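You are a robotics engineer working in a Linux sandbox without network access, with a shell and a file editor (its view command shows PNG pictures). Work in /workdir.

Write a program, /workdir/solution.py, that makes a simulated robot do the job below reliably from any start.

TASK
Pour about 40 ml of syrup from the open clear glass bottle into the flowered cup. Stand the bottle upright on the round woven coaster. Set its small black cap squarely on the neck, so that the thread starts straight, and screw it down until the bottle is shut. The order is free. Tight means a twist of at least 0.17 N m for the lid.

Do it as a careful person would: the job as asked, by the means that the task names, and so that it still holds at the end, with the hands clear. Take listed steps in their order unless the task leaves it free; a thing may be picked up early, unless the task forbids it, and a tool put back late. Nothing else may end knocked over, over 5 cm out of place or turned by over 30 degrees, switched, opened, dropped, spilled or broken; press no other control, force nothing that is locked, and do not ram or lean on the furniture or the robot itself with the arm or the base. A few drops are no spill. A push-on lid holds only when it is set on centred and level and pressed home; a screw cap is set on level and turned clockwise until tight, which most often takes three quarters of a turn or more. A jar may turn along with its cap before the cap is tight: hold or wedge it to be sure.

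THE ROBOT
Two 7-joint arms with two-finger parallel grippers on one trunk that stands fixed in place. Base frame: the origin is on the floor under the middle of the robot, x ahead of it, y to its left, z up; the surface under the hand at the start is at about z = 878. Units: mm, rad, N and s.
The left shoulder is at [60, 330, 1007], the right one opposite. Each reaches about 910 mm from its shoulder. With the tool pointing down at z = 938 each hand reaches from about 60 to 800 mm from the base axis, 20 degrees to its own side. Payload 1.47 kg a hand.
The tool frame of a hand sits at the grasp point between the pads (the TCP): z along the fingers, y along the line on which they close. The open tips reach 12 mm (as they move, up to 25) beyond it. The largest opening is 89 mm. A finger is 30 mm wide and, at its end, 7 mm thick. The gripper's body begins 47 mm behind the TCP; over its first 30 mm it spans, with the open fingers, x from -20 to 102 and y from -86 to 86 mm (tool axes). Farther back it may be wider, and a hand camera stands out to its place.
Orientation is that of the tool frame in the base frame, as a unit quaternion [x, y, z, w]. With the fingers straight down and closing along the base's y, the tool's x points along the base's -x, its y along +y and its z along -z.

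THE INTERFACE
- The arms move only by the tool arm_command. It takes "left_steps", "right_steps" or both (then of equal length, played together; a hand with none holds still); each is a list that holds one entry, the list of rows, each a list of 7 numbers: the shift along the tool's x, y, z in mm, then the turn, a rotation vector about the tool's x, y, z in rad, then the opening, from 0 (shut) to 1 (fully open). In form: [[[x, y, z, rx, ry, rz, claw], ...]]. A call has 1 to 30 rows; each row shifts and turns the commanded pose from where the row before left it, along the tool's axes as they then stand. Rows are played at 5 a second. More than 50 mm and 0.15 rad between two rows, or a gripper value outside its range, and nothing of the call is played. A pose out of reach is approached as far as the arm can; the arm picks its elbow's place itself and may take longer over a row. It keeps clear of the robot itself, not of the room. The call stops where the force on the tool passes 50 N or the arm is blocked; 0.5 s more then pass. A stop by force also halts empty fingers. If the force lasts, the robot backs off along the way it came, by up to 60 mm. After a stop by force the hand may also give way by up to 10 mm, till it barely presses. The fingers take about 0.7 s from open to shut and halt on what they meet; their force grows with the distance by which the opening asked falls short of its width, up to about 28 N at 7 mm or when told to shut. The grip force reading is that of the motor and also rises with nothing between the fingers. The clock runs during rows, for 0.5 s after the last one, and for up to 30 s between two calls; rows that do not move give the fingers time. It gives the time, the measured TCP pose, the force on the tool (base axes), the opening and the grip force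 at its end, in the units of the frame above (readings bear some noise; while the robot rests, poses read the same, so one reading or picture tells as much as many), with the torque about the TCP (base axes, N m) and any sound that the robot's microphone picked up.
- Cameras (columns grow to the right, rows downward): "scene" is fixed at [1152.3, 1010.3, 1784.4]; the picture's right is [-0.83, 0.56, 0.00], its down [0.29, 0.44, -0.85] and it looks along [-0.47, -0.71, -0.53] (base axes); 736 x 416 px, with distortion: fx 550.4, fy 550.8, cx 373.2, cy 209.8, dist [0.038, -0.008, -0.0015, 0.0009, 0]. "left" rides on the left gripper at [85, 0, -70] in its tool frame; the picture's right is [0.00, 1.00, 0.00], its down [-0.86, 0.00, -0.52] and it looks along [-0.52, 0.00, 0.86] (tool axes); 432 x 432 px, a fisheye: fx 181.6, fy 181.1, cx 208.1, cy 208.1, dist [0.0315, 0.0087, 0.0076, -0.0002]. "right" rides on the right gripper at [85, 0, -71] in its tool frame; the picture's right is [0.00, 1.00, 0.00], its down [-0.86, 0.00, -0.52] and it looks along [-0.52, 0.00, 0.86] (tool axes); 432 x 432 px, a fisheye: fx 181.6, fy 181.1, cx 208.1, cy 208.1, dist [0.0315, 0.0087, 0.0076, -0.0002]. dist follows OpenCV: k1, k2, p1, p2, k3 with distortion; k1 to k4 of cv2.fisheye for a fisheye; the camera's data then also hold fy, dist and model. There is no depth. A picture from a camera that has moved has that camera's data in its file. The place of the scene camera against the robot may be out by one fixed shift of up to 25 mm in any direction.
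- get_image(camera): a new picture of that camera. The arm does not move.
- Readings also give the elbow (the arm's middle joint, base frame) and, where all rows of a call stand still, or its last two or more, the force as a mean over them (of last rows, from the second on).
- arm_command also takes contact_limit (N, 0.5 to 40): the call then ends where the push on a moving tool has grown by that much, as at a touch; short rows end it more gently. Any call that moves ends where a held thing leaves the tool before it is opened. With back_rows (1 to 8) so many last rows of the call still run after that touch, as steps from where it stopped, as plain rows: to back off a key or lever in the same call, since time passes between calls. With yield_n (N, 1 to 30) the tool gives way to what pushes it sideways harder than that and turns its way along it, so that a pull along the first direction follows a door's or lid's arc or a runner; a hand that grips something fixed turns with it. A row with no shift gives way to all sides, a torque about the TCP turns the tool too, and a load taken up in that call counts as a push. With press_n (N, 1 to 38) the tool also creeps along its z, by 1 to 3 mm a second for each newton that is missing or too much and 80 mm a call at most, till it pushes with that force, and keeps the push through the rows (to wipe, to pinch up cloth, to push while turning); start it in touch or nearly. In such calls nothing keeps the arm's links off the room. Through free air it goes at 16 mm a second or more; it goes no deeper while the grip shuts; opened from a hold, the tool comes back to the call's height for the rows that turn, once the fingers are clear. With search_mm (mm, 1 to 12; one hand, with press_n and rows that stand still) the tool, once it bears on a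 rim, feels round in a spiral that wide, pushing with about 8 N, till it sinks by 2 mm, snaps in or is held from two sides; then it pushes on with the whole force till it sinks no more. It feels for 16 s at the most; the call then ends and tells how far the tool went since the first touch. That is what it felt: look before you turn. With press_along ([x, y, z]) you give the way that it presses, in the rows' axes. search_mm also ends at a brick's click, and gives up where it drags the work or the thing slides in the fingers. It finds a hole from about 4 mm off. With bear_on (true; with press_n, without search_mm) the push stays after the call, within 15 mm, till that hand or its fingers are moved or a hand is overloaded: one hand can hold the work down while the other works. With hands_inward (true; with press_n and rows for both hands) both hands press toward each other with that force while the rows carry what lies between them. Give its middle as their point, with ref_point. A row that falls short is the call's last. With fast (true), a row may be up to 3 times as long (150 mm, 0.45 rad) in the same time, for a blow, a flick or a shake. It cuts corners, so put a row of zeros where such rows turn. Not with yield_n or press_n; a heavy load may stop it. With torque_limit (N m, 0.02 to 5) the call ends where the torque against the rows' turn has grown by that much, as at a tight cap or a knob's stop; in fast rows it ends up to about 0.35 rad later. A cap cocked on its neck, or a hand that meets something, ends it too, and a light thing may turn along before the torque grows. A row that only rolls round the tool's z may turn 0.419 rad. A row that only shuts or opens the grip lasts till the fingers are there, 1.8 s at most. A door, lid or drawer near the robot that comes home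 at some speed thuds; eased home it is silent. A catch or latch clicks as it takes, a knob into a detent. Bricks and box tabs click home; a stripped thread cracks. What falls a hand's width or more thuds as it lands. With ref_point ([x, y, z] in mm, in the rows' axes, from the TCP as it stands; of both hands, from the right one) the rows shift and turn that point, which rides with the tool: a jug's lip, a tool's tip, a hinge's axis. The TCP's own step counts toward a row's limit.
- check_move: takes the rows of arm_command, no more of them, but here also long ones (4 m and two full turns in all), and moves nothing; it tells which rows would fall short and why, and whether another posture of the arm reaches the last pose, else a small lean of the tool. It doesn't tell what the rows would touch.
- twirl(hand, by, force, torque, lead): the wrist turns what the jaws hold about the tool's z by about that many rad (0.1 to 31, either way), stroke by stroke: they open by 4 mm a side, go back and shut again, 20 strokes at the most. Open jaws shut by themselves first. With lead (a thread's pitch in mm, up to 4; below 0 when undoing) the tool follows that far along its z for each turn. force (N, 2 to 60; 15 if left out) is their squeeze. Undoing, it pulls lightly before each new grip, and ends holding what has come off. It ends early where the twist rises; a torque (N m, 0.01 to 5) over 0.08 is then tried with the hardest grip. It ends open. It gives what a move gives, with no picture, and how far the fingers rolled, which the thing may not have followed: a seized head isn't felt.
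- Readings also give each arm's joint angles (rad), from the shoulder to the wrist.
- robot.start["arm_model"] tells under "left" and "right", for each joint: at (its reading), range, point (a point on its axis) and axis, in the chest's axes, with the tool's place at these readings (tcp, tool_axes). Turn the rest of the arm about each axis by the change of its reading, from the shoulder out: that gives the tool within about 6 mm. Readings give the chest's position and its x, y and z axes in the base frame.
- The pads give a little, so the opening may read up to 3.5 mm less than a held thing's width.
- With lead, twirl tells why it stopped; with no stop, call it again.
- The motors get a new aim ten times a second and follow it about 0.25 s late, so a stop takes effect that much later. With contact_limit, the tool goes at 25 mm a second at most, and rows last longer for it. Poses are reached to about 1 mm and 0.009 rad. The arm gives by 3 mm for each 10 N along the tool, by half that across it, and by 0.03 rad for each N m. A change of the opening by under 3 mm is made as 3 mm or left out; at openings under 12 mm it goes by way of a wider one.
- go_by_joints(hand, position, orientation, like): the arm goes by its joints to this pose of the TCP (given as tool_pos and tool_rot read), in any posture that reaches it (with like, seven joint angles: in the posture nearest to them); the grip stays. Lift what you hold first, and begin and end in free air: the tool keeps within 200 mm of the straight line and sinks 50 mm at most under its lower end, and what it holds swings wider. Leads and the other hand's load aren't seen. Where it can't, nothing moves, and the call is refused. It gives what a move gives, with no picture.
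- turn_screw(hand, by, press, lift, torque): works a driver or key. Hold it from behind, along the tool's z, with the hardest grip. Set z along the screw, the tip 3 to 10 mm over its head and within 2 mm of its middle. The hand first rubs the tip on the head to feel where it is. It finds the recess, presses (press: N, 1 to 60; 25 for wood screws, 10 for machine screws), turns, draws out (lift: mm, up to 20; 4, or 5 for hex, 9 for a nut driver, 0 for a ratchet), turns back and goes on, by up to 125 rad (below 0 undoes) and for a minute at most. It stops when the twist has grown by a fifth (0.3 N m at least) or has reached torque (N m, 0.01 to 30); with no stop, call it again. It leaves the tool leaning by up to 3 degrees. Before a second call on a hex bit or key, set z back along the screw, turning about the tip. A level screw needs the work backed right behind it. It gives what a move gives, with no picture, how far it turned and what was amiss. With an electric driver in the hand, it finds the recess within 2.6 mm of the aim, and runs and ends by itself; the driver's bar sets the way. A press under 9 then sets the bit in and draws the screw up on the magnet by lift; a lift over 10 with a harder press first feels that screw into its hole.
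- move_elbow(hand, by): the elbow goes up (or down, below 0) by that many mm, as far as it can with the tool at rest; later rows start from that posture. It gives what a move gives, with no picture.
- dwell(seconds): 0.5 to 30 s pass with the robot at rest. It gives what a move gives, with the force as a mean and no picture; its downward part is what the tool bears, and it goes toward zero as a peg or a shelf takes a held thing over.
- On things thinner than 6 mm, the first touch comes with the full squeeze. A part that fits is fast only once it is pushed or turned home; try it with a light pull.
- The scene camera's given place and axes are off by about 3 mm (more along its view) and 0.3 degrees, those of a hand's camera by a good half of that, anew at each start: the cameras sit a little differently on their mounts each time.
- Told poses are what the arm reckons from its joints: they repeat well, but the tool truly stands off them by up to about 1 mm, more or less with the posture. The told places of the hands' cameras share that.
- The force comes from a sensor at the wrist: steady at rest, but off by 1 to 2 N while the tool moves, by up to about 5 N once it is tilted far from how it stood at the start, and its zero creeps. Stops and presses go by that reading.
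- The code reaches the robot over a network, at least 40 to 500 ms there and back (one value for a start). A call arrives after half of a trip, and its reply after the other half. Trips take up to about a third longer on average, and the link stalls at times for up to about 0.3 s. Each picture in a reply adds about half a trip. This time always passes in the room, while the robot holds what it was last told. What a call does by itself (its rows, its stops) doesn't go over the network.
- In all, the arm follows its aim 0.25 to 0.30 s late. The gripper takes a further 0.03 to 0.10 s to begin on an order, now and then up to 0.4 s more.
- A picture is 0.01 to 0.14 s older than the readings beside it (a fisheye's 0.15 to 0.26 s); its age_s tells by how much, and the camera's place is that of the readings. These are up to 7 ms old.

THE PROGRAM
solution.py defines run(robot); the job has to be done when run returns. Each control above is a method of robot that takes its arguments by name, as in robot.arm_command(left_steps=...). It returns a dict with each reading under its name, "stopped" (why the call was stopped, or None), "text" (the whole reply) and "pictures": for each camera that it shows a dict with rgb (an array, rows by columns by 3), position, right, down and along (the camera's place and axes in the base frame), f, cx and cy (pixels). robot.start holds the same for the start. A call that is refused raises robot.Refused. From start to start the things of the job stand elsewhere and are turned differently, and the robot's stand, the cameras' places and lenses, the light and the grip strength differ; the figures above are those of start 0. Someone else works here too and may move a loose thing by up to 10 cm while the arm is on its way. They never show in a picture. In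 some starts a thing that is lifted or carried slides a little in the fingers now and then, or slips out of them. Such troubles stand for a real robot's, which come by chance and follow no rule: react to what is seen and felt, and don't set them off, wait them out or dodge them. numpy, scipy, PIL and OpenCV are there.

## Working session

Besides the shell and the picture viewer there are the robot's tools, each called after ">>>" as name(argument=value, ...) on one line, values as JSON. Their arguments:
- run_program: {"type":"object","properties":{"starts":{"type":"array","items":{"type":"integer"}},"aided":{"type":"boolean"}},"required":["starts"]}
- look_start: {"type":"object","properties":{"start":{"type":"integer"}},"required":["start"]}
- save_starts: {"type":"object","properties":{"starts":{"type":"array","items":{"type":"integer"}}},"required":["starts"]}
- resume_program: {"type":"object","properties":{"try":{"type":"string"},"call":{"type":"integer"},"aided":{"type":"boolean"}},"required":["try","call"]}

Start 0 reads:
time: 0.0
left_tool_pos: [312.4, 236.6, 1249.8]
left_tool_rot: [0.0, 1.0, 0.0, 0.0]
left_contact_force: [0.0, 0.0, 0.0]
left_wrist_torque: [0.0, 0.0, 0.0]
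left_grip_width: 88.7
left_finger_force: 0.1
left_joint angles: [1.274, -0.606, -0.457, 1.639, -0.286, 2.042, -2.384]
left_elbow: [44.9, 459.0, 1274.9]
right_tool_pos: [316.8, -47.3, 1264.5]
right_tool_rot: [0.0, 1.0, 0.0, 0.0]
right_contact_force: [0.0, 0.0, 0.0]
right_wrist_torque: [0.0, 0.0, 0.0]
right_grip_width: 88.7
right_finger_force: 0.1
right_joint angles: [0.752, -0.101, 0.072, 1.262, 0.009, 1.981, -2.314]
right_elbow: [74.2, -311.9, 1303.9]
chest position: [0.0, 0.0, 1006.7]
chest axes: [[1.0, -0.0002, 0.0], [0.0002, 1.0, 0.0], [0.0, 0.0, 1.0]]
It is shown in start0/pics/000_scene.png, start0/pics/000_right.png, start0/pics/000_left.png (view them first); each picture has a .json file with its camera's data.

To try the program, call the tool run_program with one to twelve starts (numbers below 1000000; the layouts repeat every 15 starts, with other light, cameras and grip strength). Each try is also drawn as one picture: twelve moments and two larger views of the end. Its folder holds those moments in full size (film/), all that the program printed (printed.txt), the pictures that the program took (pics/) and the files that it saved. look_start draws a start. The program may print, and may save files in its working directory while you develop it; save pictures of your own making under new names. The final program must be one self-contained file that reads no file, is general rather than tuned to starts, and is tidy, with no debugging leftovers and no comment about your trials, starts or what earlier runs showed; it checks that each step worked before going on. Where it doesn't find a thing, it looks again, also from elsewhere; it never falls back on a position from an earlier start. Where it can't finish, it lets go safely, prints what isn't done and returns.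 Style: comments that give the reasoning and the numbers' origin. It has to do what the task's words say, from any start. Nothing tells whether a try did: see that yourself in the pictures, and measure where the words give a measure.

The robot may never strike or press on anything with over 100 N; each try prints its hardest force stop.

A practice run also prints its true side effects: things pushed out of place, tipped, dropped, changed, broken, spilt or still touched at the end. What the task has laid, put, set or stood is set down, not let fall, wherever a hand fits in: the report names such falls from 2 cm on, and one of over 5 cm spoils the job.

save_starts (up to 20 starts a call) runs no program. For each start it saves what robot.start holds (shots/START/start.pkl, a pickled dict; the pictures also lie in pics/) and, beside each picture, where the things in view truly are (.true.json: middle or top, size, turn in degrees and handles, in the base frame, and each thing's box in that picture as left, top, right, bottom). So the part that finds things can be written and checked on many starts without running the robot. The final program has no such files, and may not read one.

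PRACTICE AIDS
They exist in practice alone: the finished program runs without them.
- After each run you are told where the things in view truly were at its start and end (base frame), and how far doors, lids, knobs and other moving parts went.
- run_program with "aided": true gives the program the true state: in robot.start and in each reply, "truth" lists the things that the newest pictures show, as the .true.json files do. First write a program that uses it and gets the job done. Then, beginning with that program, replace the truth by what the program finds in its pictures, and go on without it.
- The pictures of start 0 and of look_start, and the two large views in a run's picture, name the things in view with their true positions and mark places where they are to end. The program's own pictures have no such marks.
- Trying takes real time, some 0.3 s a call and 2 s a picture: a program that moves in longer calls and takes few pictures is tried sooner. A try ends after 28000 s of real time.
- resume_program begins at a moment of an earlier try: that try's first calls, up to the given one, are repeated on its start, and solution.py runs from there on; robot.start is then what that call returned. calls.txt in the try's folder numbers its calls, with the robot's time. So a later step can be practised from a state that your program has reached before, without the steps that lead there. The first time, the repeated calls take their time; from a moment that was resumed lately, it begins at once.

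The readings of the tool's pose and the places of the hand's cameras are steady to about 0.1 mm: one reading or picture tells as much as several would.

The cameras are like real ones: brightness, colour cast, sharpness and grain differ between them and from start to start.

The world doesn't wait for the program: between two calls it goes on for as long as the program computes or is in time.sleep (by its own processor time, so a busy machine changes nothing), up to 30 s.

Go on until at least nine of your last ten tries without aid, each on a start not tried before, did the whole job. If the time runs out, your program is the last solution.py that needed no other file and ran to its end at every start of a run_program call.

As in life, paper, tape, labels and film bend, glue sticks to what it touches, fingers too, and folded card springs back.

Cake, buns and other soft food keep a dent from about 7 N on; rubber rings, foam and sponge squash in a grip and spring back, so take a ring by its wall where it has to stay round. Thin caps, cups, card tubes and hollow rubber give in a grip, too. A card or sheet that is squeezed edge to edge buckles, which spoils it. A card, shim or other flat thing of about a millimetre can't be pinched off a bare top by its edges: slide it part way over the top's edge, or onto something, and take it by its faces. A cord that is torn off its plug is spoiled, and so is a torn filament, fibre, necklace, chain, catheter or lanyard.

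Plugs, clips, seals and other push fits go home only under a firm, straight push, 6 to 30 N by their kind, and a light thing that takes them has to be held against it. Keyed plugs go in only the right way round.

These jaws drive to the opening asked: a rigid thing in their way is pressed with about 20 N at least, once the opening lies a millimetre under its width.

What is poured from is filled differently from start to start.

```bash
cd /workdir; ls -laR . | head -50; cat start0/pics/*.json; nproc; free -g; python3 -c "import numpy, scipy, cv2, PIL; print(numpy.__version__, scipy.__version__, cv2.__version__, PIL.__version__)"; python3 --version
```

```text
.:
total 16
drwxr-xr-x  4 agent agent 4096 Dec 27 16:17 .
drwxr-xr-x 22 root  root  4096 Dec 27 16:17 ..
drwxr-xr-x  2 agent agent 4096 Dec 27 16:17 pics
drwxr-xr-x  3 agent agent 4096 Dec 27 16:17 start0

./pics:
total 8
drwxr-xr-x 2 agent agent 4096 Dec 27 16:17 .
drwxr-xr-x 4 agent agent 4096 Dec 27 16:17 ..

./start0:
total 12
drwxr-xr-x 3 agent agent 4096 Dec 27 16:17 .
drwxr-xr-x 4 agent agent 4096 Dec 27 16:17 ..
drwxr-xr-x 2 agent agent 4096 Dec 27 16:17 pics

./start0/pics:
total 884
drwxr-xr-x 2 agent agent   4096 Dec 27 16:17 .
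drwxr-xr-x 3 agent agent   4096 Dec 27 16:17 ..
-rw-r--r-- 1 agent agent    269 Jan  1  1970 000_left.json
-rw-r--r-- 1 agent agent 234291 Jan  1  1970 000_left.png
-rw-r--r-- 1 agent agent    265 Jan  1  1970 000_right.json
-rw-r--r-- 1 agent agent 204008 Jan  1  1970 000_right.png
-rw-r--r-- 1 agent agent    275 Jan  1  1970 000_scene.json
-rw-r--r-- 1 agent agent 439468 Jan  1  1970 000_scene.png
{"position": [226.6, 237.0, 1319.6], "right": [-0.0011, 1.0, 0.0006], "down": [0.8557, 0.0006, 0.5175], "along": [0.5175, 0.0011, -0.8557], "f": 181.6, "cx": 208.1, "cy": 208.1, "fy": 181.1, "dist": [0.0315, 0.0087, 0.0076, -0.0002], "model": "fisheye", "age_s": 0.235}{"position": [231.0, -47.4, 1334.7], "right": [-0.0005, 1.0, 0.0006], "down": [0.856, 0.0001, 0.517], "along": [0.517, 0.0008, -0.856], "f": 181.6, "cx": 208.1, "cy": 208.1, "fy": 181.1, "dist": [0.0315, 0.0087, 0.0076, -0.0002], "model": "fisheye", "age_s": 0.227}{"position": [1152.3, 1010.3, 1784.4], "right": [-0.8315, 0.5556, 0.0], "down": [0.2932, 0.4387, -0.8494], "along": [-0.4719, -0.7063, -0.5277], "f": 550.4, "cx": 373.2, "cy": 209.8, "fy": 550.8, "dist": [0.038, -0.008, -0.0015, 0.0009, 0], "model": "radial", "age_s": 0.097}2
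               total        used        free      shared  buff/cache   available
Mem:               3           0           3           0           0           3
Swap:              0           0           0
2.3.5 1.16.1 4.12.0 12.3.0
Python 3.13.15
```

View /workdir/start0/pics/000_scene.png

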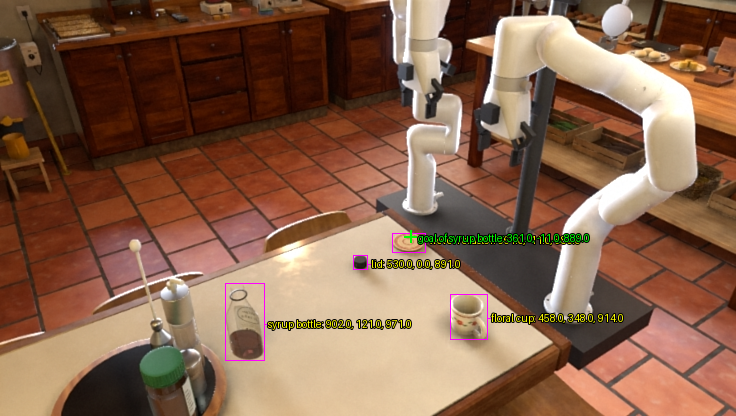

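View /workdir/start0/pics/000_right.png

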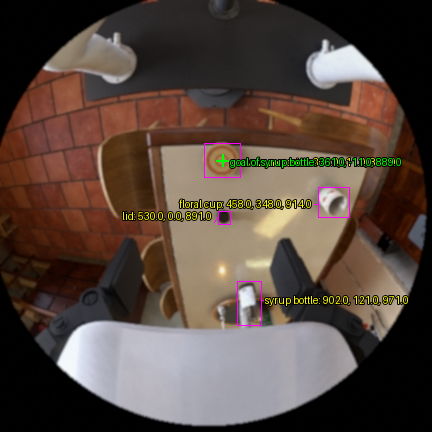

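View /workdir/start0/pics/000_left.png

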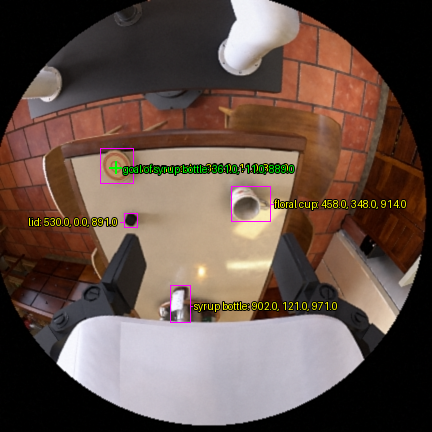

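>>> save_starts(starts=[0,1,2,3,4,5,6,7,8,9,10,11,12,13,14,15,16,17,18,19])

```text
shots/0: start.pkl, pics/000_scene.true.json, pics/000_right.true.json, pics/000_left.true.json
shots/1: start.pkl, pics/000_scene.true.json, pics/000_right.true.json, pics/000_left.true.json
shots/2: start.pkl, pics/000_scene.true.json, pics/000_right.true.json, pics/000_left.true.json
shots/3: start.pkl, pics/000_scene.true.json, pics/000_right.true.json, pics/000_left.true.json
shots/4: start.pkl, pics/000_scene.true.json, pics/000_right.true.json, pics/000_left.true.json
shots/5: start.pkl, pics/000_scene.true.json, pics/000_right.true.json, pics/000_left.true.json
shots/6: start.pkl, pics/000_scene.true.json, pics/000_right.true.json, pics/000_left.true.json
shots/7: start.pkl, pics/000_scene.true.json, pics/000_right.true.json, pics/000_left.true.json
shots/8: start.pkl, pics/000_scene.true.json, pics/000_right.true.json, pics/000_left.true.json
shots/9: start.pkl, pics/000_scene.true.json, pics/000_right.true.json, pics/000_left.true.json
shots/10: start.pkl, pics/000_scene.true.json, pics/000_right.true.json, pics/000_left.true.json
shots/11: start.pkl, pics/000_scene.true.json, pics/000_right.true.json, pics/000_left.true.json
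shots/12: start.pkl, pics/000_scene.true.json, pics/000_right.true.json, pics/000_left.true.json
shots/13: start.pkl, pics/000_scene.true.json, pics/000_right.true.json, pics/000_left.true.json
shots/14: start.pkl, pics/000_scene.true.json, pics/000_right.true.json, pics/000_left.true.json
shots/15: start.pkl, pics/000_scene.true.json, pics/000_right.true.json, pics/000_left.true.json
shots/16: start.pkl, pics/000_scene.true.json, pics/000_right.true.json, pics/000_left.true.json
shots/17: start.pkl, pics/000_scene.true.json, pics/000_right.true.json, pics/000_left.true.json
shots/18: start.pkl, pics/000_scene.true.json, pics/000_right.true.json, pics/000_left.true.json
shots/19: start.pkl, pics/000_scene.true.json, pics/000_right.true.json, pics/000_left.true.json
```

```bash
cd /workdir; ls shots/0 shots/0/pics; cat shots/0/pics/000_scene.true.json; echo; python3 -c "
import pickle, numpy as np
d=pickle.load(open('shots/0/start.pkl','rb'))
for k,v in d.items():
    if k=='pictures':
        for c,p in v.items(): print(c,{a:(b if a!='rgb' else b.shape) for a,b in p.items()})
    else: print(k,':',v)
"
```

```text
shots/0:
pics
start.pkl

shots/0/pics:
000_left.json
000_left.png
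000_left.true.json
000_right.json
000_right.png
000_right.true.json
000_scene.json
000_scene.png
000_scene.true.json
{"time_s": 0.0, "things": [{"name": "syrup bottle", "centre": [902.0, 121.0, 971.0], "size": [75.0, 52.0, 183.0], "yaw": -55.0, "tilt": 0, "foot_top_z": [880.0, 1063.0], "box": [225, 283, 264, 360]}, {"name": "floral cup", "centre": [458.0, 348.0, 914.0], "size": [109.0, 70.0, 68.0], "yaw": 83.0, "tilt": 0, "foot_top_z": [880.0, 948.0], "handles": [[464.0, 395.0, 919.0]], "box": [450, 294, 487, 339]}, {"name": "woven coaster", "centre": [361.0, -11.0, 883.0], "size": [92.0, 92.0, 6.0], "yaw": 139.0, "tilt": 0, "foot_top_z": [880.0, 886.0], "box": [392, 233, 425, 252]}, {"name": "lid", "centre": [530.0, 0.0, 891.0], "size": [36.0, 36.0, 22.0], "yaw": -90.0, "tilt": 0, "foot_top_z": [880.0, 902.0], "box": [353, 255, 367, 269]}]}
stopped : None
text : time: 0.0
left_tool_pos: [312.4, 236.6, 1249.8]
left_tool_rot: [0.0, 1.0, 0.0, 0.0]
left_contact_force: [0.0, 0.0, 0.0]
left_wrist_torque: [0.0, 0.0, 0.0]
left_grip_width: 88.7
left_finger_force: 0.1
left_joint angles: [1.274, -0.606, -0.457, 1.639, -0.286, 2.042, -2.384]
left_elbow: [44.9, 459.0, 1274.9]
right_tool_pos: [316.8, -47.3, 1264.5]
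right_tool_rot: [0.0, 1.0, 0.0, 0.0]
right_contact_force: [0.0, 0.0, 0.0]
right_wrist_torque: [0.0, 0.0, 0.0]
right_grip_width: 88.7
right_finger_force: 0.1
right_joint angles: [0.752, -0.101, 0.072, 1.262, 0.009, 1.981, -2.314]
right_elbow: [74.2, -311.9, 1303.9]
chest position: [0.0, 0.0, 1006.7]
chest axes: [[1.0, -0.0002, 0.0], [0.0002, 1.0, 0.0], [0.0, 0.0, 1.0]]
time : 0.0
left_tool_pos : [312.4, 236.6, 1249.8]
left_tool_rot : [0.0, 1.0, 0.0, 0.0]
left_contact_force : [0.0, 0.0, 0.0]
left_wrist_torque : [0.0, 0.0, 0.0]
left_grip_width : 88.7
left_finger_force : 0.1
left_joint angles : [1.274, -0.606, -0.457, 1.639, -0.286, 2.042, -2.384]
left_elbow : [44.9, 459.0, 1274.9]
right_tool_pos : [316.8, -47.3, 1264.5]
right_tool_rot : [0.0, 1.0, 0.0, 0.0]
right_contact_force : [0.0, 0.0, 0.0]
right_wrist_torque : [0.0, 0.0, 0.0]
right_grip_width : 88.7
right_finger_force : 0.1
right_joint angles : [0.752, -0.101, 0.072, 1.262, 0.009, 1.981, -2.314]
right_elbow : [74.2, -311.9, 1303.9]
chest position : [0.0, 0.0, 1006.7]
chest axes : [[1.0, -0.0002, 0.0], [0.0002, 1.0, 0.0], [0.0, 0.0, 1.0]]
scene {'position': array([1152.3, 1010.3, 1784.4]), 'right': array([-0.8315,  0.5556,  0.    ]), 'down': array([ 0.2932,  0.4387, -0.8494]), 'along': array([-0.4719, -0.7063, -0.5277]), 'f': 550.4, 'cx': 373.2, 'cy': 209.8, 'fy': 550.8, 'dist': array([ 0.038 , -0.008 , -0.0015,  0.0009,  0.    ]), 'model': 'radial', 'age_s': 0.097, 'rgb': (416, 736, 3)}
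right {'position': array([ 231. ,  -47.4, 1334.7]), 'right': array([-5.e-04,  1.e+00,  6.e-04]), 'down': array([8.56e-01, 1.00e-04, 5.17e-01]), 'along': array([ 5.17e-01,  8.00e-04, -8.56e-01]), 'f': 181.6, 'cx': 208.1, 'cy': 208.1, 'fy': 181.1, 'dist': array([ 0.0315,  0.0087,  0.0076, -0.0002]), 'model': 'fisheye', 'age_s': 0.227, 'rgb': (432, 432, 3)}
left {'position': array([ 226.6,  237. , 1319.6]), 'right': array([-1.1e-03,  1.0e+00,  6.0e-04]), 'down': array([8.557e-01, 6.000e-04, 5.175e-01]), 'along': array([ 0.5175,  0.0011, -0.8557]), 'f': 181.6, 'cx': 208.1, 'cy': 208.1, 'fy': 181.1, 'dist': array([ 0.0315,  0.0087,  0.0076, -0.0002]), 'model': 'fisheye', 'age_s': 0.235, 'rgb': (432, 432, 3)}
arm_model : {'left': {'at': [1.27479, -0.6058, -0.45745, 1.63834, -0.28623, 2.04221, -2.38342], 'range': [[-3.05433, 3.05433], [-2.02458, 2.05949], [-3.05433, 3.05433], [-0.05236, 3.15905], [-3.05433, 3.05433], [-1.65806, 3.10669], [-3.05433, 3.05433]], 'point': [[60.0, 330.0, 0.0], [60.0, 330.0, 0.0], [11.3, 489.6, 240.9], [44.8, 459.3, 267.7], [257.0, 288.8, 489.5], [257.0, 288.8, 489.5], [312.3, 236.5, 392.5]], 'axis': [[0.0, 0.0, -1.0], [0.9565, 0.2917, 0.0], [0.1661, -0.5446, -0.8221], [0.7523, 0.609, -0.2515], [-0.6473, 0.6121, -0.4542], [0.687, 0.7266, 0.0], [-0.0001, 0.0001, 1.0]], 'slides': [False, False, False, False, False, False, False], 'tcp': [312.3, 236.5, 242.7], 'tool_axes': [[-1.0, -0.0008, -0.0001], [-0.0008, 1.0, -0.0001], [0.0001, -0.0001, -1.0]]}, 'right': {'at': [0.75224, -0.10123, 0.07138, 1.26205, 0.0082, 1.9806, -2.31483], 'range': [[-3.05433, 3.05433], [-2.02458, 2.05949], [-3.05433, 3.05433], [-0.05236, 3.15905], [-3.05433, 3.05433], [-1.65806, 3.10669], [-3.05433, 3.05433]], 'point': [[60.0, -330.0, 0.0], [60.0, -330.0, 0.0], [38.4, -350.2, 291.5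], [73.9, -311.9, 296.8], [265.4, -103.1, 504.3], [265.4, -103.1, 504.3], [316.8, -47.2, 407.3]], 'axis': [[0.0, 0.0, 1.0], [-0.6833, 0.7301, 0.0], [-0.0738, -0.069, 0.9949], [-0.7333, 0.6798, -0.0072], [0.6215, 0.6746, 0.3983], [-0.7356, 0.6774, 0.0003], [-0.0003, 0.0001, -1.0]], 'slides': [False, False, False, False, False, False, False], 'tcp': [316.8, -47.2, 257.5], 'tool_axes': [[-1.0, 0.0002, 0.0003], [0.0002, 1.0, 0.0001], [-0.0003, 0.0001, -1.0]]}}
```

```bash
cd /workdir; python3 -c "
import pickle, json, numpy as np, cv2
for s in range(20):
    d=pickle.load(open(f'shots/{s}/start.pkl','rb'))
    T={}
    for c in ['scene','left','right']:
        for t in json.load(open(f'shots/{s}/pics/000_{c}.true.json'))['things']:
            T.setdefault(t['name'],t); T[t['name']].setdefault('cams',[]).append(c)
    print(s, d['left_tool_pos'], d['right_tool_pos'], d['chest position'], d['pictures']['scene']['position'], d['pictures']['scene']['along'])
    for n,t in T.items(): print('    ',n,t['centre'],t['size'],t['yaw'],t['foot_top_z'],t.get('handles'),t['cams'])
ims=[cv2.imread(f'shots/{s}/pics/000_scene.png') for s in range(16)]
for k in range(2):
    rows=[np.hstack(ims[k*8+i*2:k*8+i*2+2]) for i in range(4)]
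    cv2.imwrite(f'pics/sheet{k}.png',np.vstack(rows))
"
```

```text
0 [312.4, 236.6, 1249.8] [316.8, -47.3, 1264.5] [0.0, 0.0, 1006.7] [1152.3 1010.3 1784.4] [-0.4719 -0.7063 -0.5277]
     syrup bottle [902.0, 121.0, 971.0] [75.0, 52.0, 183.0] -55.0 [880.0, 1063.0] None ['scene', 'left', 'right']
     floral cup [458.0, 348.0, 914.0] [109.0, 70.0, 68.0] 83.0 [880.0, 948.0] [[464.0, 395.0, 919.0]] ['scene', 'left', 'right']
     woven coaster [361.0, -11.0, 883.0] [92.0, 92.0, 6.0] 139.0 [880.0, 886.0] None ['scene', 'left', 'right']
     lid [530.0, 0.0, 891.0] [36.0, 36.0, 22.0] -90.0 [880.0, 902.0] None ['scene', 'left', 'right']
1 [319.6, 20.4, 1173.9] [371.3, -339.1, 1208.4] [-0.1, 0.1, 1006.7] [1087.  -143.1 1606.3] [-0.7376  0.0344 -0.6744]
     syrup bottle [497.0, -187.0, 971.0] [75.0, 52.0, 183.0] -42.0 [880.0, 1063.0] None ['scene', 'left', 'right']
     floral cup [685.0, -104.0, 914.0] [109.0, 70.0, 68.0] 57.0 [880.0, 948.0] [[711.0, -64.0, 919.0]] ['scene', 'left', 'right']
     woven coaster [415.0, 110.0, 883.0] [92.0, 92.0, 6.0] -76.0 [880.0, 886.0] None ['scene', 'left', 'right']
     lid [580.0, -200.0, 891.0] [36.0, 36.0, 22.0] -90.0 [880.0, 902.0] None ['scene', 'left', 'right']
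2 [318.0, 39.2, 1174.0] [319.9, -226.5, 1246.4] [-0.1, -0.2, 1007.0] [  42.8  903.4 1678.2] [ 0.4554 -0.7606 -0.4628]
     syrup bottle [856.0, -224.0, 971.0] [75.0, 52.0, 183.0] -128.0 [880.0, 1063.0] None ['scene', 'left', 'right']
     floral cup [665.0, 177.0, 914.0] [109.0, 70.0, 68.0] 126.0 [880.0, 948.0] [[637.0, 215.0, 919.0]] ['scene', 'left', 'right']
     woven coaster [467.0, -85.0, 883.0] [92.0, 92.0, 6.0] 22.0 [880.0, 886.0] None ['scene', 'left', 'right']
3 [374.5, 114.1, 1203.7] [341.1, -193.0, 1258.1] [-0.1, -0.3, 1007.0] [ 972.2  886.5 1694.8] [-0.4125 -0.7566 -0.5073]
     syrup bottle [790.0, -97.0, 971.0] [75.0, 52.0, 183.0] 46.0 [880.0, 1063.0] None ['scene', 'left', 'right']
     floral cup [398.0, 112.0, 914.0] [109.0, 70.0, 68.0] -109.0 [880.0, 948.0] [[383.0, 67.0, 919.0]] ['scene', 'left', 'right']
     woven coaster [665.0, -8.0, 883.0] [92.0, 92.0, 6.0] -152.0 [880.0, 886.0] None ['scene', 'left', 'right']
     lid [580.0, -150.0, 891.0] [36.0, 36.0, 22.0] -90.0 [880.0, 902.0] None ['scene', 'left', 'right']
4 [339.6, 195.2, 1211.7] [365.9, -139.1, 1193.6] [-0.0, -0.1, 1007.1] [1429.   -34.4 1816.8] [-0.7642  0.0438 -0.6435]
     syrup bottle [832.0, 92.0, 971.0] [75.0, 52.0, 183.0] -126.0 [880.0, 1063.0] None ['scene', 'left', 'right']
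     floral cup [575.0, 110.0, 914.0] [109.0, 70.0, 68.0] 125.0 [880.0, 948.0] [[548.0, 149.0, 919.0]] ['scene', 'left', 'right']
     woven coaster [374.0, 65.0, 883.0] [92.0, 92.0, 6.0] -99.0 [880.0, 886.0] None ['scene', 'left', 'right']
     lid [530.0, 0.0, 891.0] [36.0, 36.0, 22.0] -90.0 [880.0, 902.0] None ['scene', 'left', 'right']
5 [304.6, 98.8, 1258.0] [270.8, -534.9, 1294.0] [0.1, 0.0, 1007.1] [ 499.2 -827.9 1762.4] [ 0.0182  0.7518 -0.6592]
     syrup bottle [886.0, -114.0, 971.0] [75.0, 52.0, 183.0] 138.0 [880.0, 1063.0] None ['scene', 'left', 'right']
     floral cup [749.0, 176.0, 914.0] [109.0, 70.0, 68.0] -148.0 [880.0, 948.0] [[709.0, 151.0, 919.0]] ['scene', 'left', 'right']
     woven coaster [355.0, 168.0, 883.0] [92.0, 92.0, 6.0] 62.0 [880.0, 886.0] None ['scene', 'left', 'right']
6 [313.3, 66.8, 1239.5] [331.6, -208.1, 1234.5] [-0.1, -0.0, 1006.8] [ 957.3  202.7 1694.8] [-0.5749 -0.2471 -0.78  ]
     syrup bottle [494.0, -184.0, 971.0] [75.0, 52.0, 183.0] -52.0 [880.0, 1063.0] None ['scene', 'left', 'right']
     floral cup [697.0, 186.0, 914.0] [109.0, 70.0, 68.0] 41.0 [880.0, 948.0] [[733.0, 217.0, 919.0]] ['scene', 'left', 'right']
     woven coaster [515.0, 24.0, 883.0] [92.0, 92.0, 6.0] 5.0 [880.0, 886.0] None ['scene', 'left', 'right']
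     lid [580.0, -200.0, 891.0] [36.0, 36.0, 22.0] -90.0 [880.0, 902.0] None ['scene', 'left', 'right']
7 [356.5, 162.3, 1206.6] [377.0, -105.4, 1235.5] [-0.0, 0.2, 1007.0] [1346.7 -423.3 1653.5] [-0.7451  0.4339 -0.5065]
     syrup bottle [759.0, 76.0, 971.0] [75.0, 52.0, 183.0] -123.0 [880.0, 1063.0] None ['scene', 'left', 'right']
     floral cup [659.0, 292.0, 914.0] [109.0, 70.0, 68.0] -28.0 [880.0, 948.0] [[700.0, 270.0, 919.0]] ['scene', 'left', 'right']
     woven coaster [476.0, -67.0, 883.0] [92.0, 92.0, 6.0] 167.0 [880.0, 886.0] None ['scene', 'left', 'right']
     lid [580.0, -150.0, 891.0] [36.0, 36.0, 22.0] -90.0 [880.0, 902.0] None ['scene', 'left', 'right']
8 [358.5, 156.7, 1208.0] [347.3, -181.0, 1231.3] [0.1, -0.3, 1007.1] [1042.   349.1 1521.7] [-0.6636 -0.4813 -0.5726]
     syrup bottle [771.0, -39.0, 971.0] [75.0, 52.0, 183.0] -71.0 [880.0, 1063.0] None ['scene', 'left', 'right']
     floral cup [678.0, 75.0, 914.0] [109.0, 70.0, 68.0] 99.0 [880.0, 948.0] [[670.0, 122.0, 919.0]] ['scene', 'left', 'right']
     woven coaster [347.0, -55.0, 883.0] [92.0, 92.0, 6.0] 137.0 [880.0, 886.0] None ['scene', 'left', 'right']
     lid [530.0, -100.0, 891.0] [36.0, 36.0, 22.0] -90.0 [880.0, 902.0] None ['scene', 'left', 'right']
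9 [358.4, 156.6, 1195.3] [268.8, -535.9, 1300.1] [-0.0, -0.1, 1007.1] [1473.7 -523.8 1952.4] [-0.6945  0.284  -0.661 ]
     syrup bottle [885.0, -90.0, 971.0] [75.0, 52.0, 183.0] -99.0 [880.0, 1063.0] None ['scene', 'left', 'right']
     floral cup [697.0, 297.0, 914.0] [109.0, 70.0, 68.0] 70.0 [880.0, 948.0] [[713.0, 342.0, 919.0]] ['scene', 'left', 'right']
     woven coaster [417.0, -32.0, 883.0] [92.0, 92.0, 6.0] 139.0 [880.0, 886.0] None ['scene', 'left', 'right']
     lid [530.0, -100.0, 891.0] [36.0, 36.0, 22.0] -90.0 [880.0, 902.0] None ['scene', 'left', 'right']
10 [391.2, 14.9, 1174.0] [265.6, -287.5, 1283.4] [-0.0, 0.2, 1007.0] [ 841.6  394.7 1607.2] [-0.4577 -0.6219 -0.6355]
     syrup bottle [683.0, -347.0, 971.0] [75.0, 52.0, 183.0] -133.0 [880.0, 1063.0] None ['scene', 'left', 'right']
     floral cup [589.0, 69.0, 914.0] [109.0, 70.0, 68.0] -60.0 [880.0, 948.0] [[613.0, 28.0, 919.0]] ['scene', 'left', 'right']
     woven coaster [392.0, -112.0, 883.0] [92.0, 92.0, 6.0] 84.0 [880.0, 886.0] None ['scene', 'left', 'right']
     lid [580.0, -200.0, 891.0] [36.0, 36.0, 22.0] -90.0 [880.0, 902.0] None ['scene', 'left', 'right']
11 [309.1, 85.7, 1265.5] [333.8, -205.0, 1270.4] [0.0, 0.0, 1006.9] [1130.9  341.8 1530. ] [-0.7268 -0.4545 -0.5149]
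     syrup bottle [799.0, -87.0, 971.0] [75.0, 52.0, 183.0] -53.0 [880.0, 1063.0] None ['scene', 'left', 'right']
     floral cup [498.0, 144.0, 914.0] [109.0, 70.0, 68.0] -166.0 [880.0, 948.0] [[452.0, 133.0, 919.0]] ['scene', 'left', 'right']
     woven coaster [519.0, -114.0, 883.0] [92.0, 92.0, 6.0] -146.0 [880.0, 886.0] None ['scene', 'left', 'right']
12 [371.6, 123.5, 1221.3] [357.9, -158.9, 1207.3] [0.2, 0.1, 1007.0] [1308.9 -315.7 1834.7] [-0.6916  0.231  -0.6843]
     syrup bottle [779.0, -60.0, 971.0] [75.0, 52.0, 183.0] 80.0 [880.0, 1063.0] None ['scene', 'left', 'right']
     floral cup [677.0, 31.0, 914.0] [109.0, 70.0, 68.0] 0.0 [880.0, 948.0] [[724.0, 31.0, 919.0]] ['scene', 'left', 'right']
     woven coaster [412.0, -125.0, 883.0] [92.0, 92.0, 6.0] -135.0 [880.0, 886.0] None ['scene', 'left', 'right']
     lid [580.0, -150.0, 891.0] [36.0, 36.0, 22.0] -90.0 [880.0, 902.0] None ['scene', 'left', 'right']
13 [319.0, 33.2, 1174.1] [299.5, -252.9, 1288.2] [0.1, 0.0, 1006.9] [ 426.6  717.7 1545.7] [ 0.0014 -0.8285 -0.56  ]
     syrup bottle [681.0, -244.0, 971.0] [75.0, 52.0, 183.0] 3.0 [880.0, 1063.0] None ['scene', 'left', 'right']
     floral cup [575.0, 231.0, 914.0] [109.0, 70.0, 68.0] -121.0 [880.0, 948.0] [[551.0, 190.0, 919.0]] ['scene', 'left', 'right']
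     woven coaster [411.0, -164.0, 883.0] [92.0, 92.0, 6.0] 100.0 [880.0, 886.0] None ['scene', 'left', 'right']
     lid [580.0, -150.0, 891.0] [36.0, 36.0, 22.0] -90.0 [880.0, 902.0] None ['scene', 'left', 'right']
14 [320.4, 223.7, 1227.3] [313.2, -68.2, 1259.8] [0.1, -0.2, 1007.0] [1560.5  141.2 2183.8] [-0.6884 -0.0114 -0.7253]
     syrup bottle [766.0, 144.0, 971.0] [75.0, 52.0, 183.0] 75.0 [880.0, 1063.0] None ['scene', 'left', 'right']
     floral cup [643.0, 332.0, 914.0] [109.0, 70.0, 68.0] 123.0 [880.0, 948.0] [[617.0, 371.0, 919.0]] ['scene', 'left', 'right']
     woven coaster [461.0, 115.0, 883.0] [92.0, 92.0, 6.0] -45.0 [880.0, 886.0] None ['scene', 'left', 'right']
15 [268.1, 173.9, 1294.7] [385.9, -65.9, 1173.6] [0.2, 0.1, 1007.1] [ 997.2  805.7 1532.5] [-0.4683 -0.746  -0.4734]
     syrup bottle [902.0, 121.0, 971.0] [75.0, 52.0, 183.0] -55.0 [880.0, 1063.0] None ['scene', 'left', 'right']
     floral cup [458.0, 348.0, 914.0] [109.0, 70.0, 68.0] 83.0 [880.0, 948.0] [[464.0, 395.0, 919.0]] ['scene', 'left', 'right']
     woven coaster [361.0, -11.0, 883.0] [92.0, 92.0, 6.0] 139.0 [880.0, 886.0] None ['scene', 'left', 'right']
     lid [530.0, 0.0, 891.0] [36.0, 36.0, 22.0] -90.0 [880.0, 902.0] None ['scene', 'left', 'right']
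16 [310.0, 80.2, 1262.2] [307.2, -242.5, 1276.9] [-0.0, -0.2, 1006.9] [ 784.2  273.3 1737.6] [-0.4809 -0.4123 -0.7738]
     syrup bottle [497.0, -187.0, 971.0] [75.0, 52.0, 183.0] -42.0 [880.0, 1063.0] None ['scene', 'left', 'right']
     floral cup [685.0, -104.0, 914.0] [109.0, 70.0, 68.0] 57.0 [880.0, 948.0] [[711.0, -64.0, 919.0]] ['scene', 'left', 'right']
     woven coaster [415.0, 110.0, 883.0] [92.0, 92.0, 6.0] -76.0 [880.0, 886.0] None ['scene', 'left', 'right']
17 [385.2, 71.0, 1174.4] [342.6, -189.8, 1246.8] [-0.0, 0.1, 1007.1] [ 670.7  554.  1723.8] [-0.1139 -0.6537 -0.7482]
     syrup bottle [856.0, -224.0, 971.0] [75.0, 52.0, 183.0] -128.0 [880.0, 1063.0] None ['scene', 'left', 'right']
     floral cup [665.0, 177.0, 914.0] [109.0, 70.0, 68.0] 126.0 [880.0, 948.0] [[637.0, 215.0, 919.0]] ['scene', 'left', 'right']
     woven coaster [467.0, -85.0, 883.0] [92.0, 92.0, 6.0] 22.0 [880.0, 886.0] None ['scene', 'left', 'right']
18 [298.8, 116.0, 1298.5] [358.9, -157.0, 1255.0] [0.0, -0.1, 1007.1] [ 726.8  526.5 1691.6] [-0.3015 -0.649  -0.6985]
     syrup bottle [790.0, -97.0, 971.0] [75.0, 52.0, 183.0] 46.0 [880.0, 1063.0] None ['scene', 'left', 'right']
     floral cup [398.0, 112.0, 914.0] [109.0, 70.0, 68.0] -109.0 [880.0, 948.0] [[383.0, 67.0, 919.0]] ['scene', 'left', 'right']
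     woven coaster [665.0, -8.0, 883.0] [92.0, 92.0, 6.0] -152.0 [880.0, 886.0] None ['scene', 'left', 'right']
     lid [580.0, -150.0, 891.0] [36.0, 36.0, 22.0] -90.0 [880.0, 902.0] None ['scene', 'left', 'right']
19 [345.4, 183.3, 1249.0] [301.3, -109.1, 1293.0] [-0.1, -0.0, 1006.9] [ 742.9  642.  1603.2] [-0.2149 -0.7792 -0.5888]
     syrup bottle [832.0, 92.0, 971.0] [75.0, 52.0, 183.0] -126.0 [880.0, 1063.0] None ['scene', 'left', 'right']
     floral cup [575.0, 110.0, 914.0] [109.0, 70.0, 68.0] 125.0 [880.0, 948.0] [[548.0, 149.0, 919.0]] ['scene', 'left', 'right']
     woven coaster [374.0, 65.0, 883.0] [92.0, 92.0, 6.0] -99.0 [880.0, 886.0] None ['scene', 'left', 'right']
     lid [530.0, 0.0, 891.0] [36.0, 36.0, 22.0] -90.0 [880.0, 902.0] None ['scene', 'left', 'right']
```

View /workdir/pics/sheet0.png

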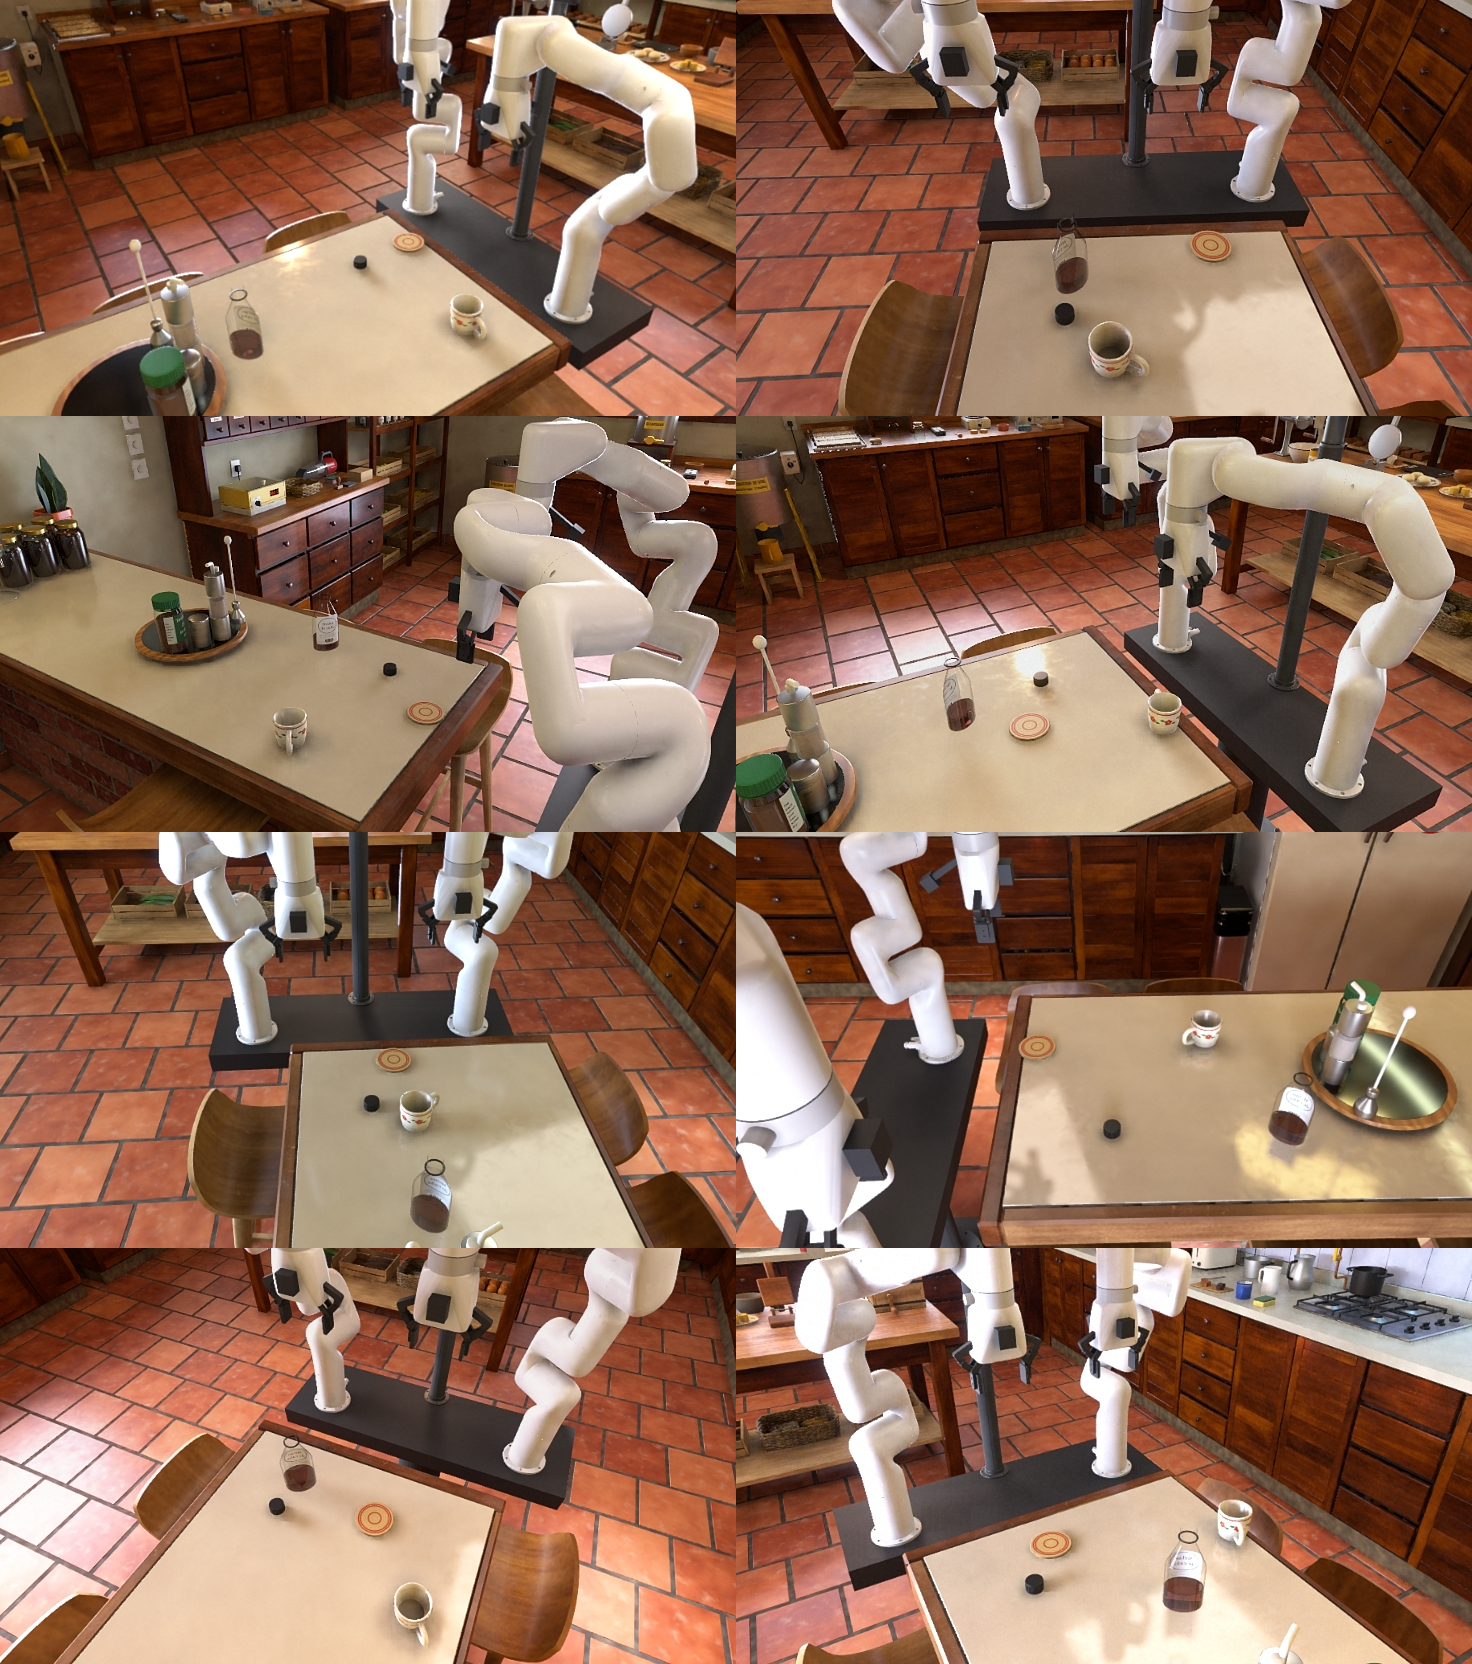

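View /workdir/pics/sheet1.png

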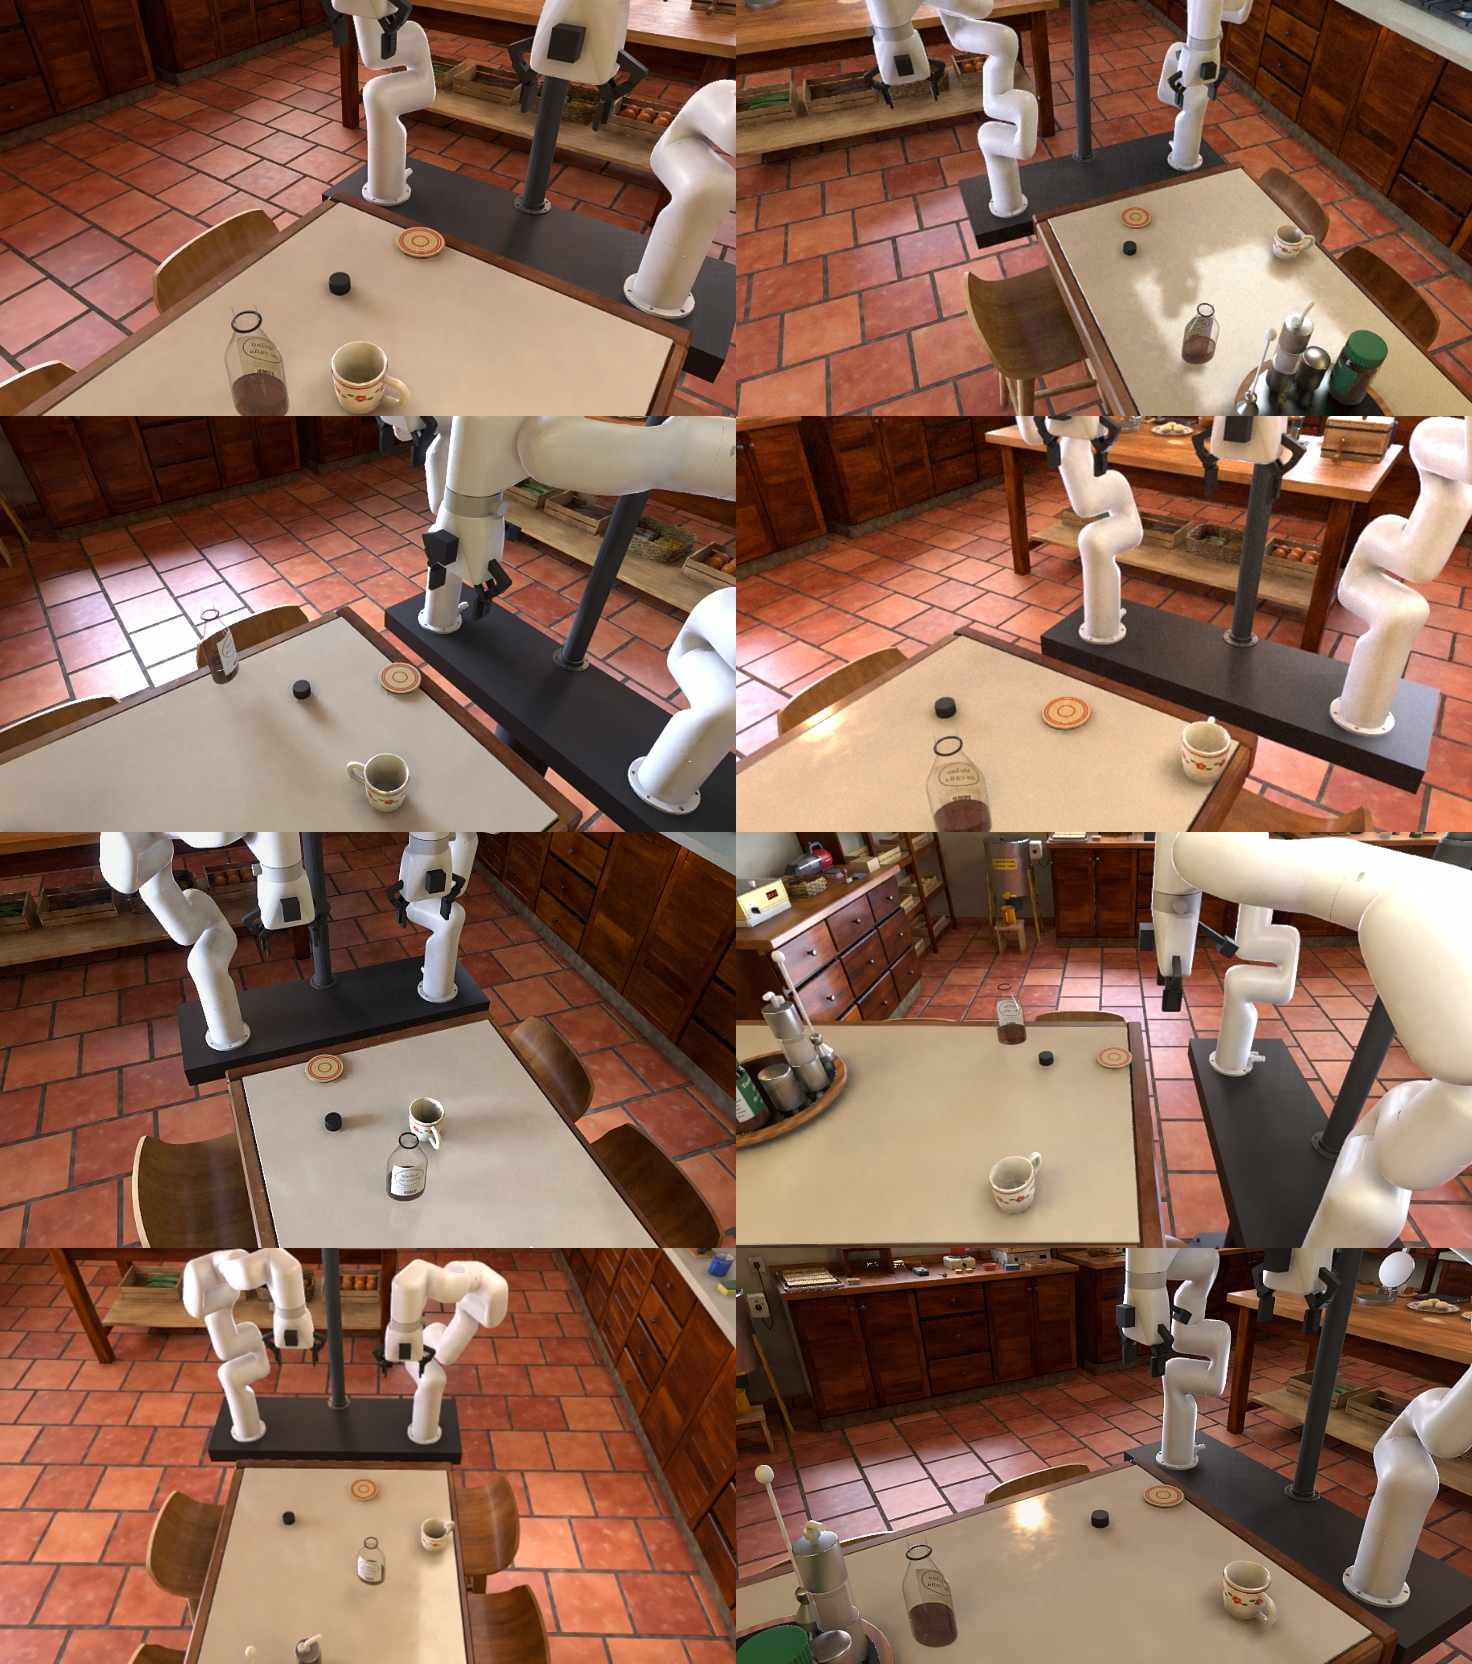

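```bash
cd /workdir; python3 -c "
import pickle, json, numpy as np, cv2
tiles=[]
for s in range(20):
    im=cv2.imread(f'shots/{s}/pics/000_scene.png')
    for t in json.load(open(f'shots/{s}/pics/000_scene.true.json'))['things']:
        if t['name']=='syrup bottle':
            l,tp,r,b=t['box']; cx=(l+r)//2; cy=(tp+b)//2
            p=cv2.copyMakeBorder(im,100,100,100,100,cv2.BORDER_CONSTANT)
            c=p[cy+100-60:cy+100+60,cx+100-40:cx+100+40]
            tiles.append(cv2.resize(c,None,fx=4,fy=4,interpolation=cv2.INTER_CUBIC))
print(len(tiles))
cv2.imwrite('pics/bottles.png',np.vstack([np.hstack(tiles[i*5:i*5+5]) for i in range(3)]))
ims=[cv2.imread(f'shots/{s}/pics/000_{c}.png') for s in range(6) for c in ['left','right']]
cv2.imwrite('pics/hands.png',np.vstack([np.hstack(ims[i*4:i*4+4]) for i in range(3)]))
"
```

```text
20
```

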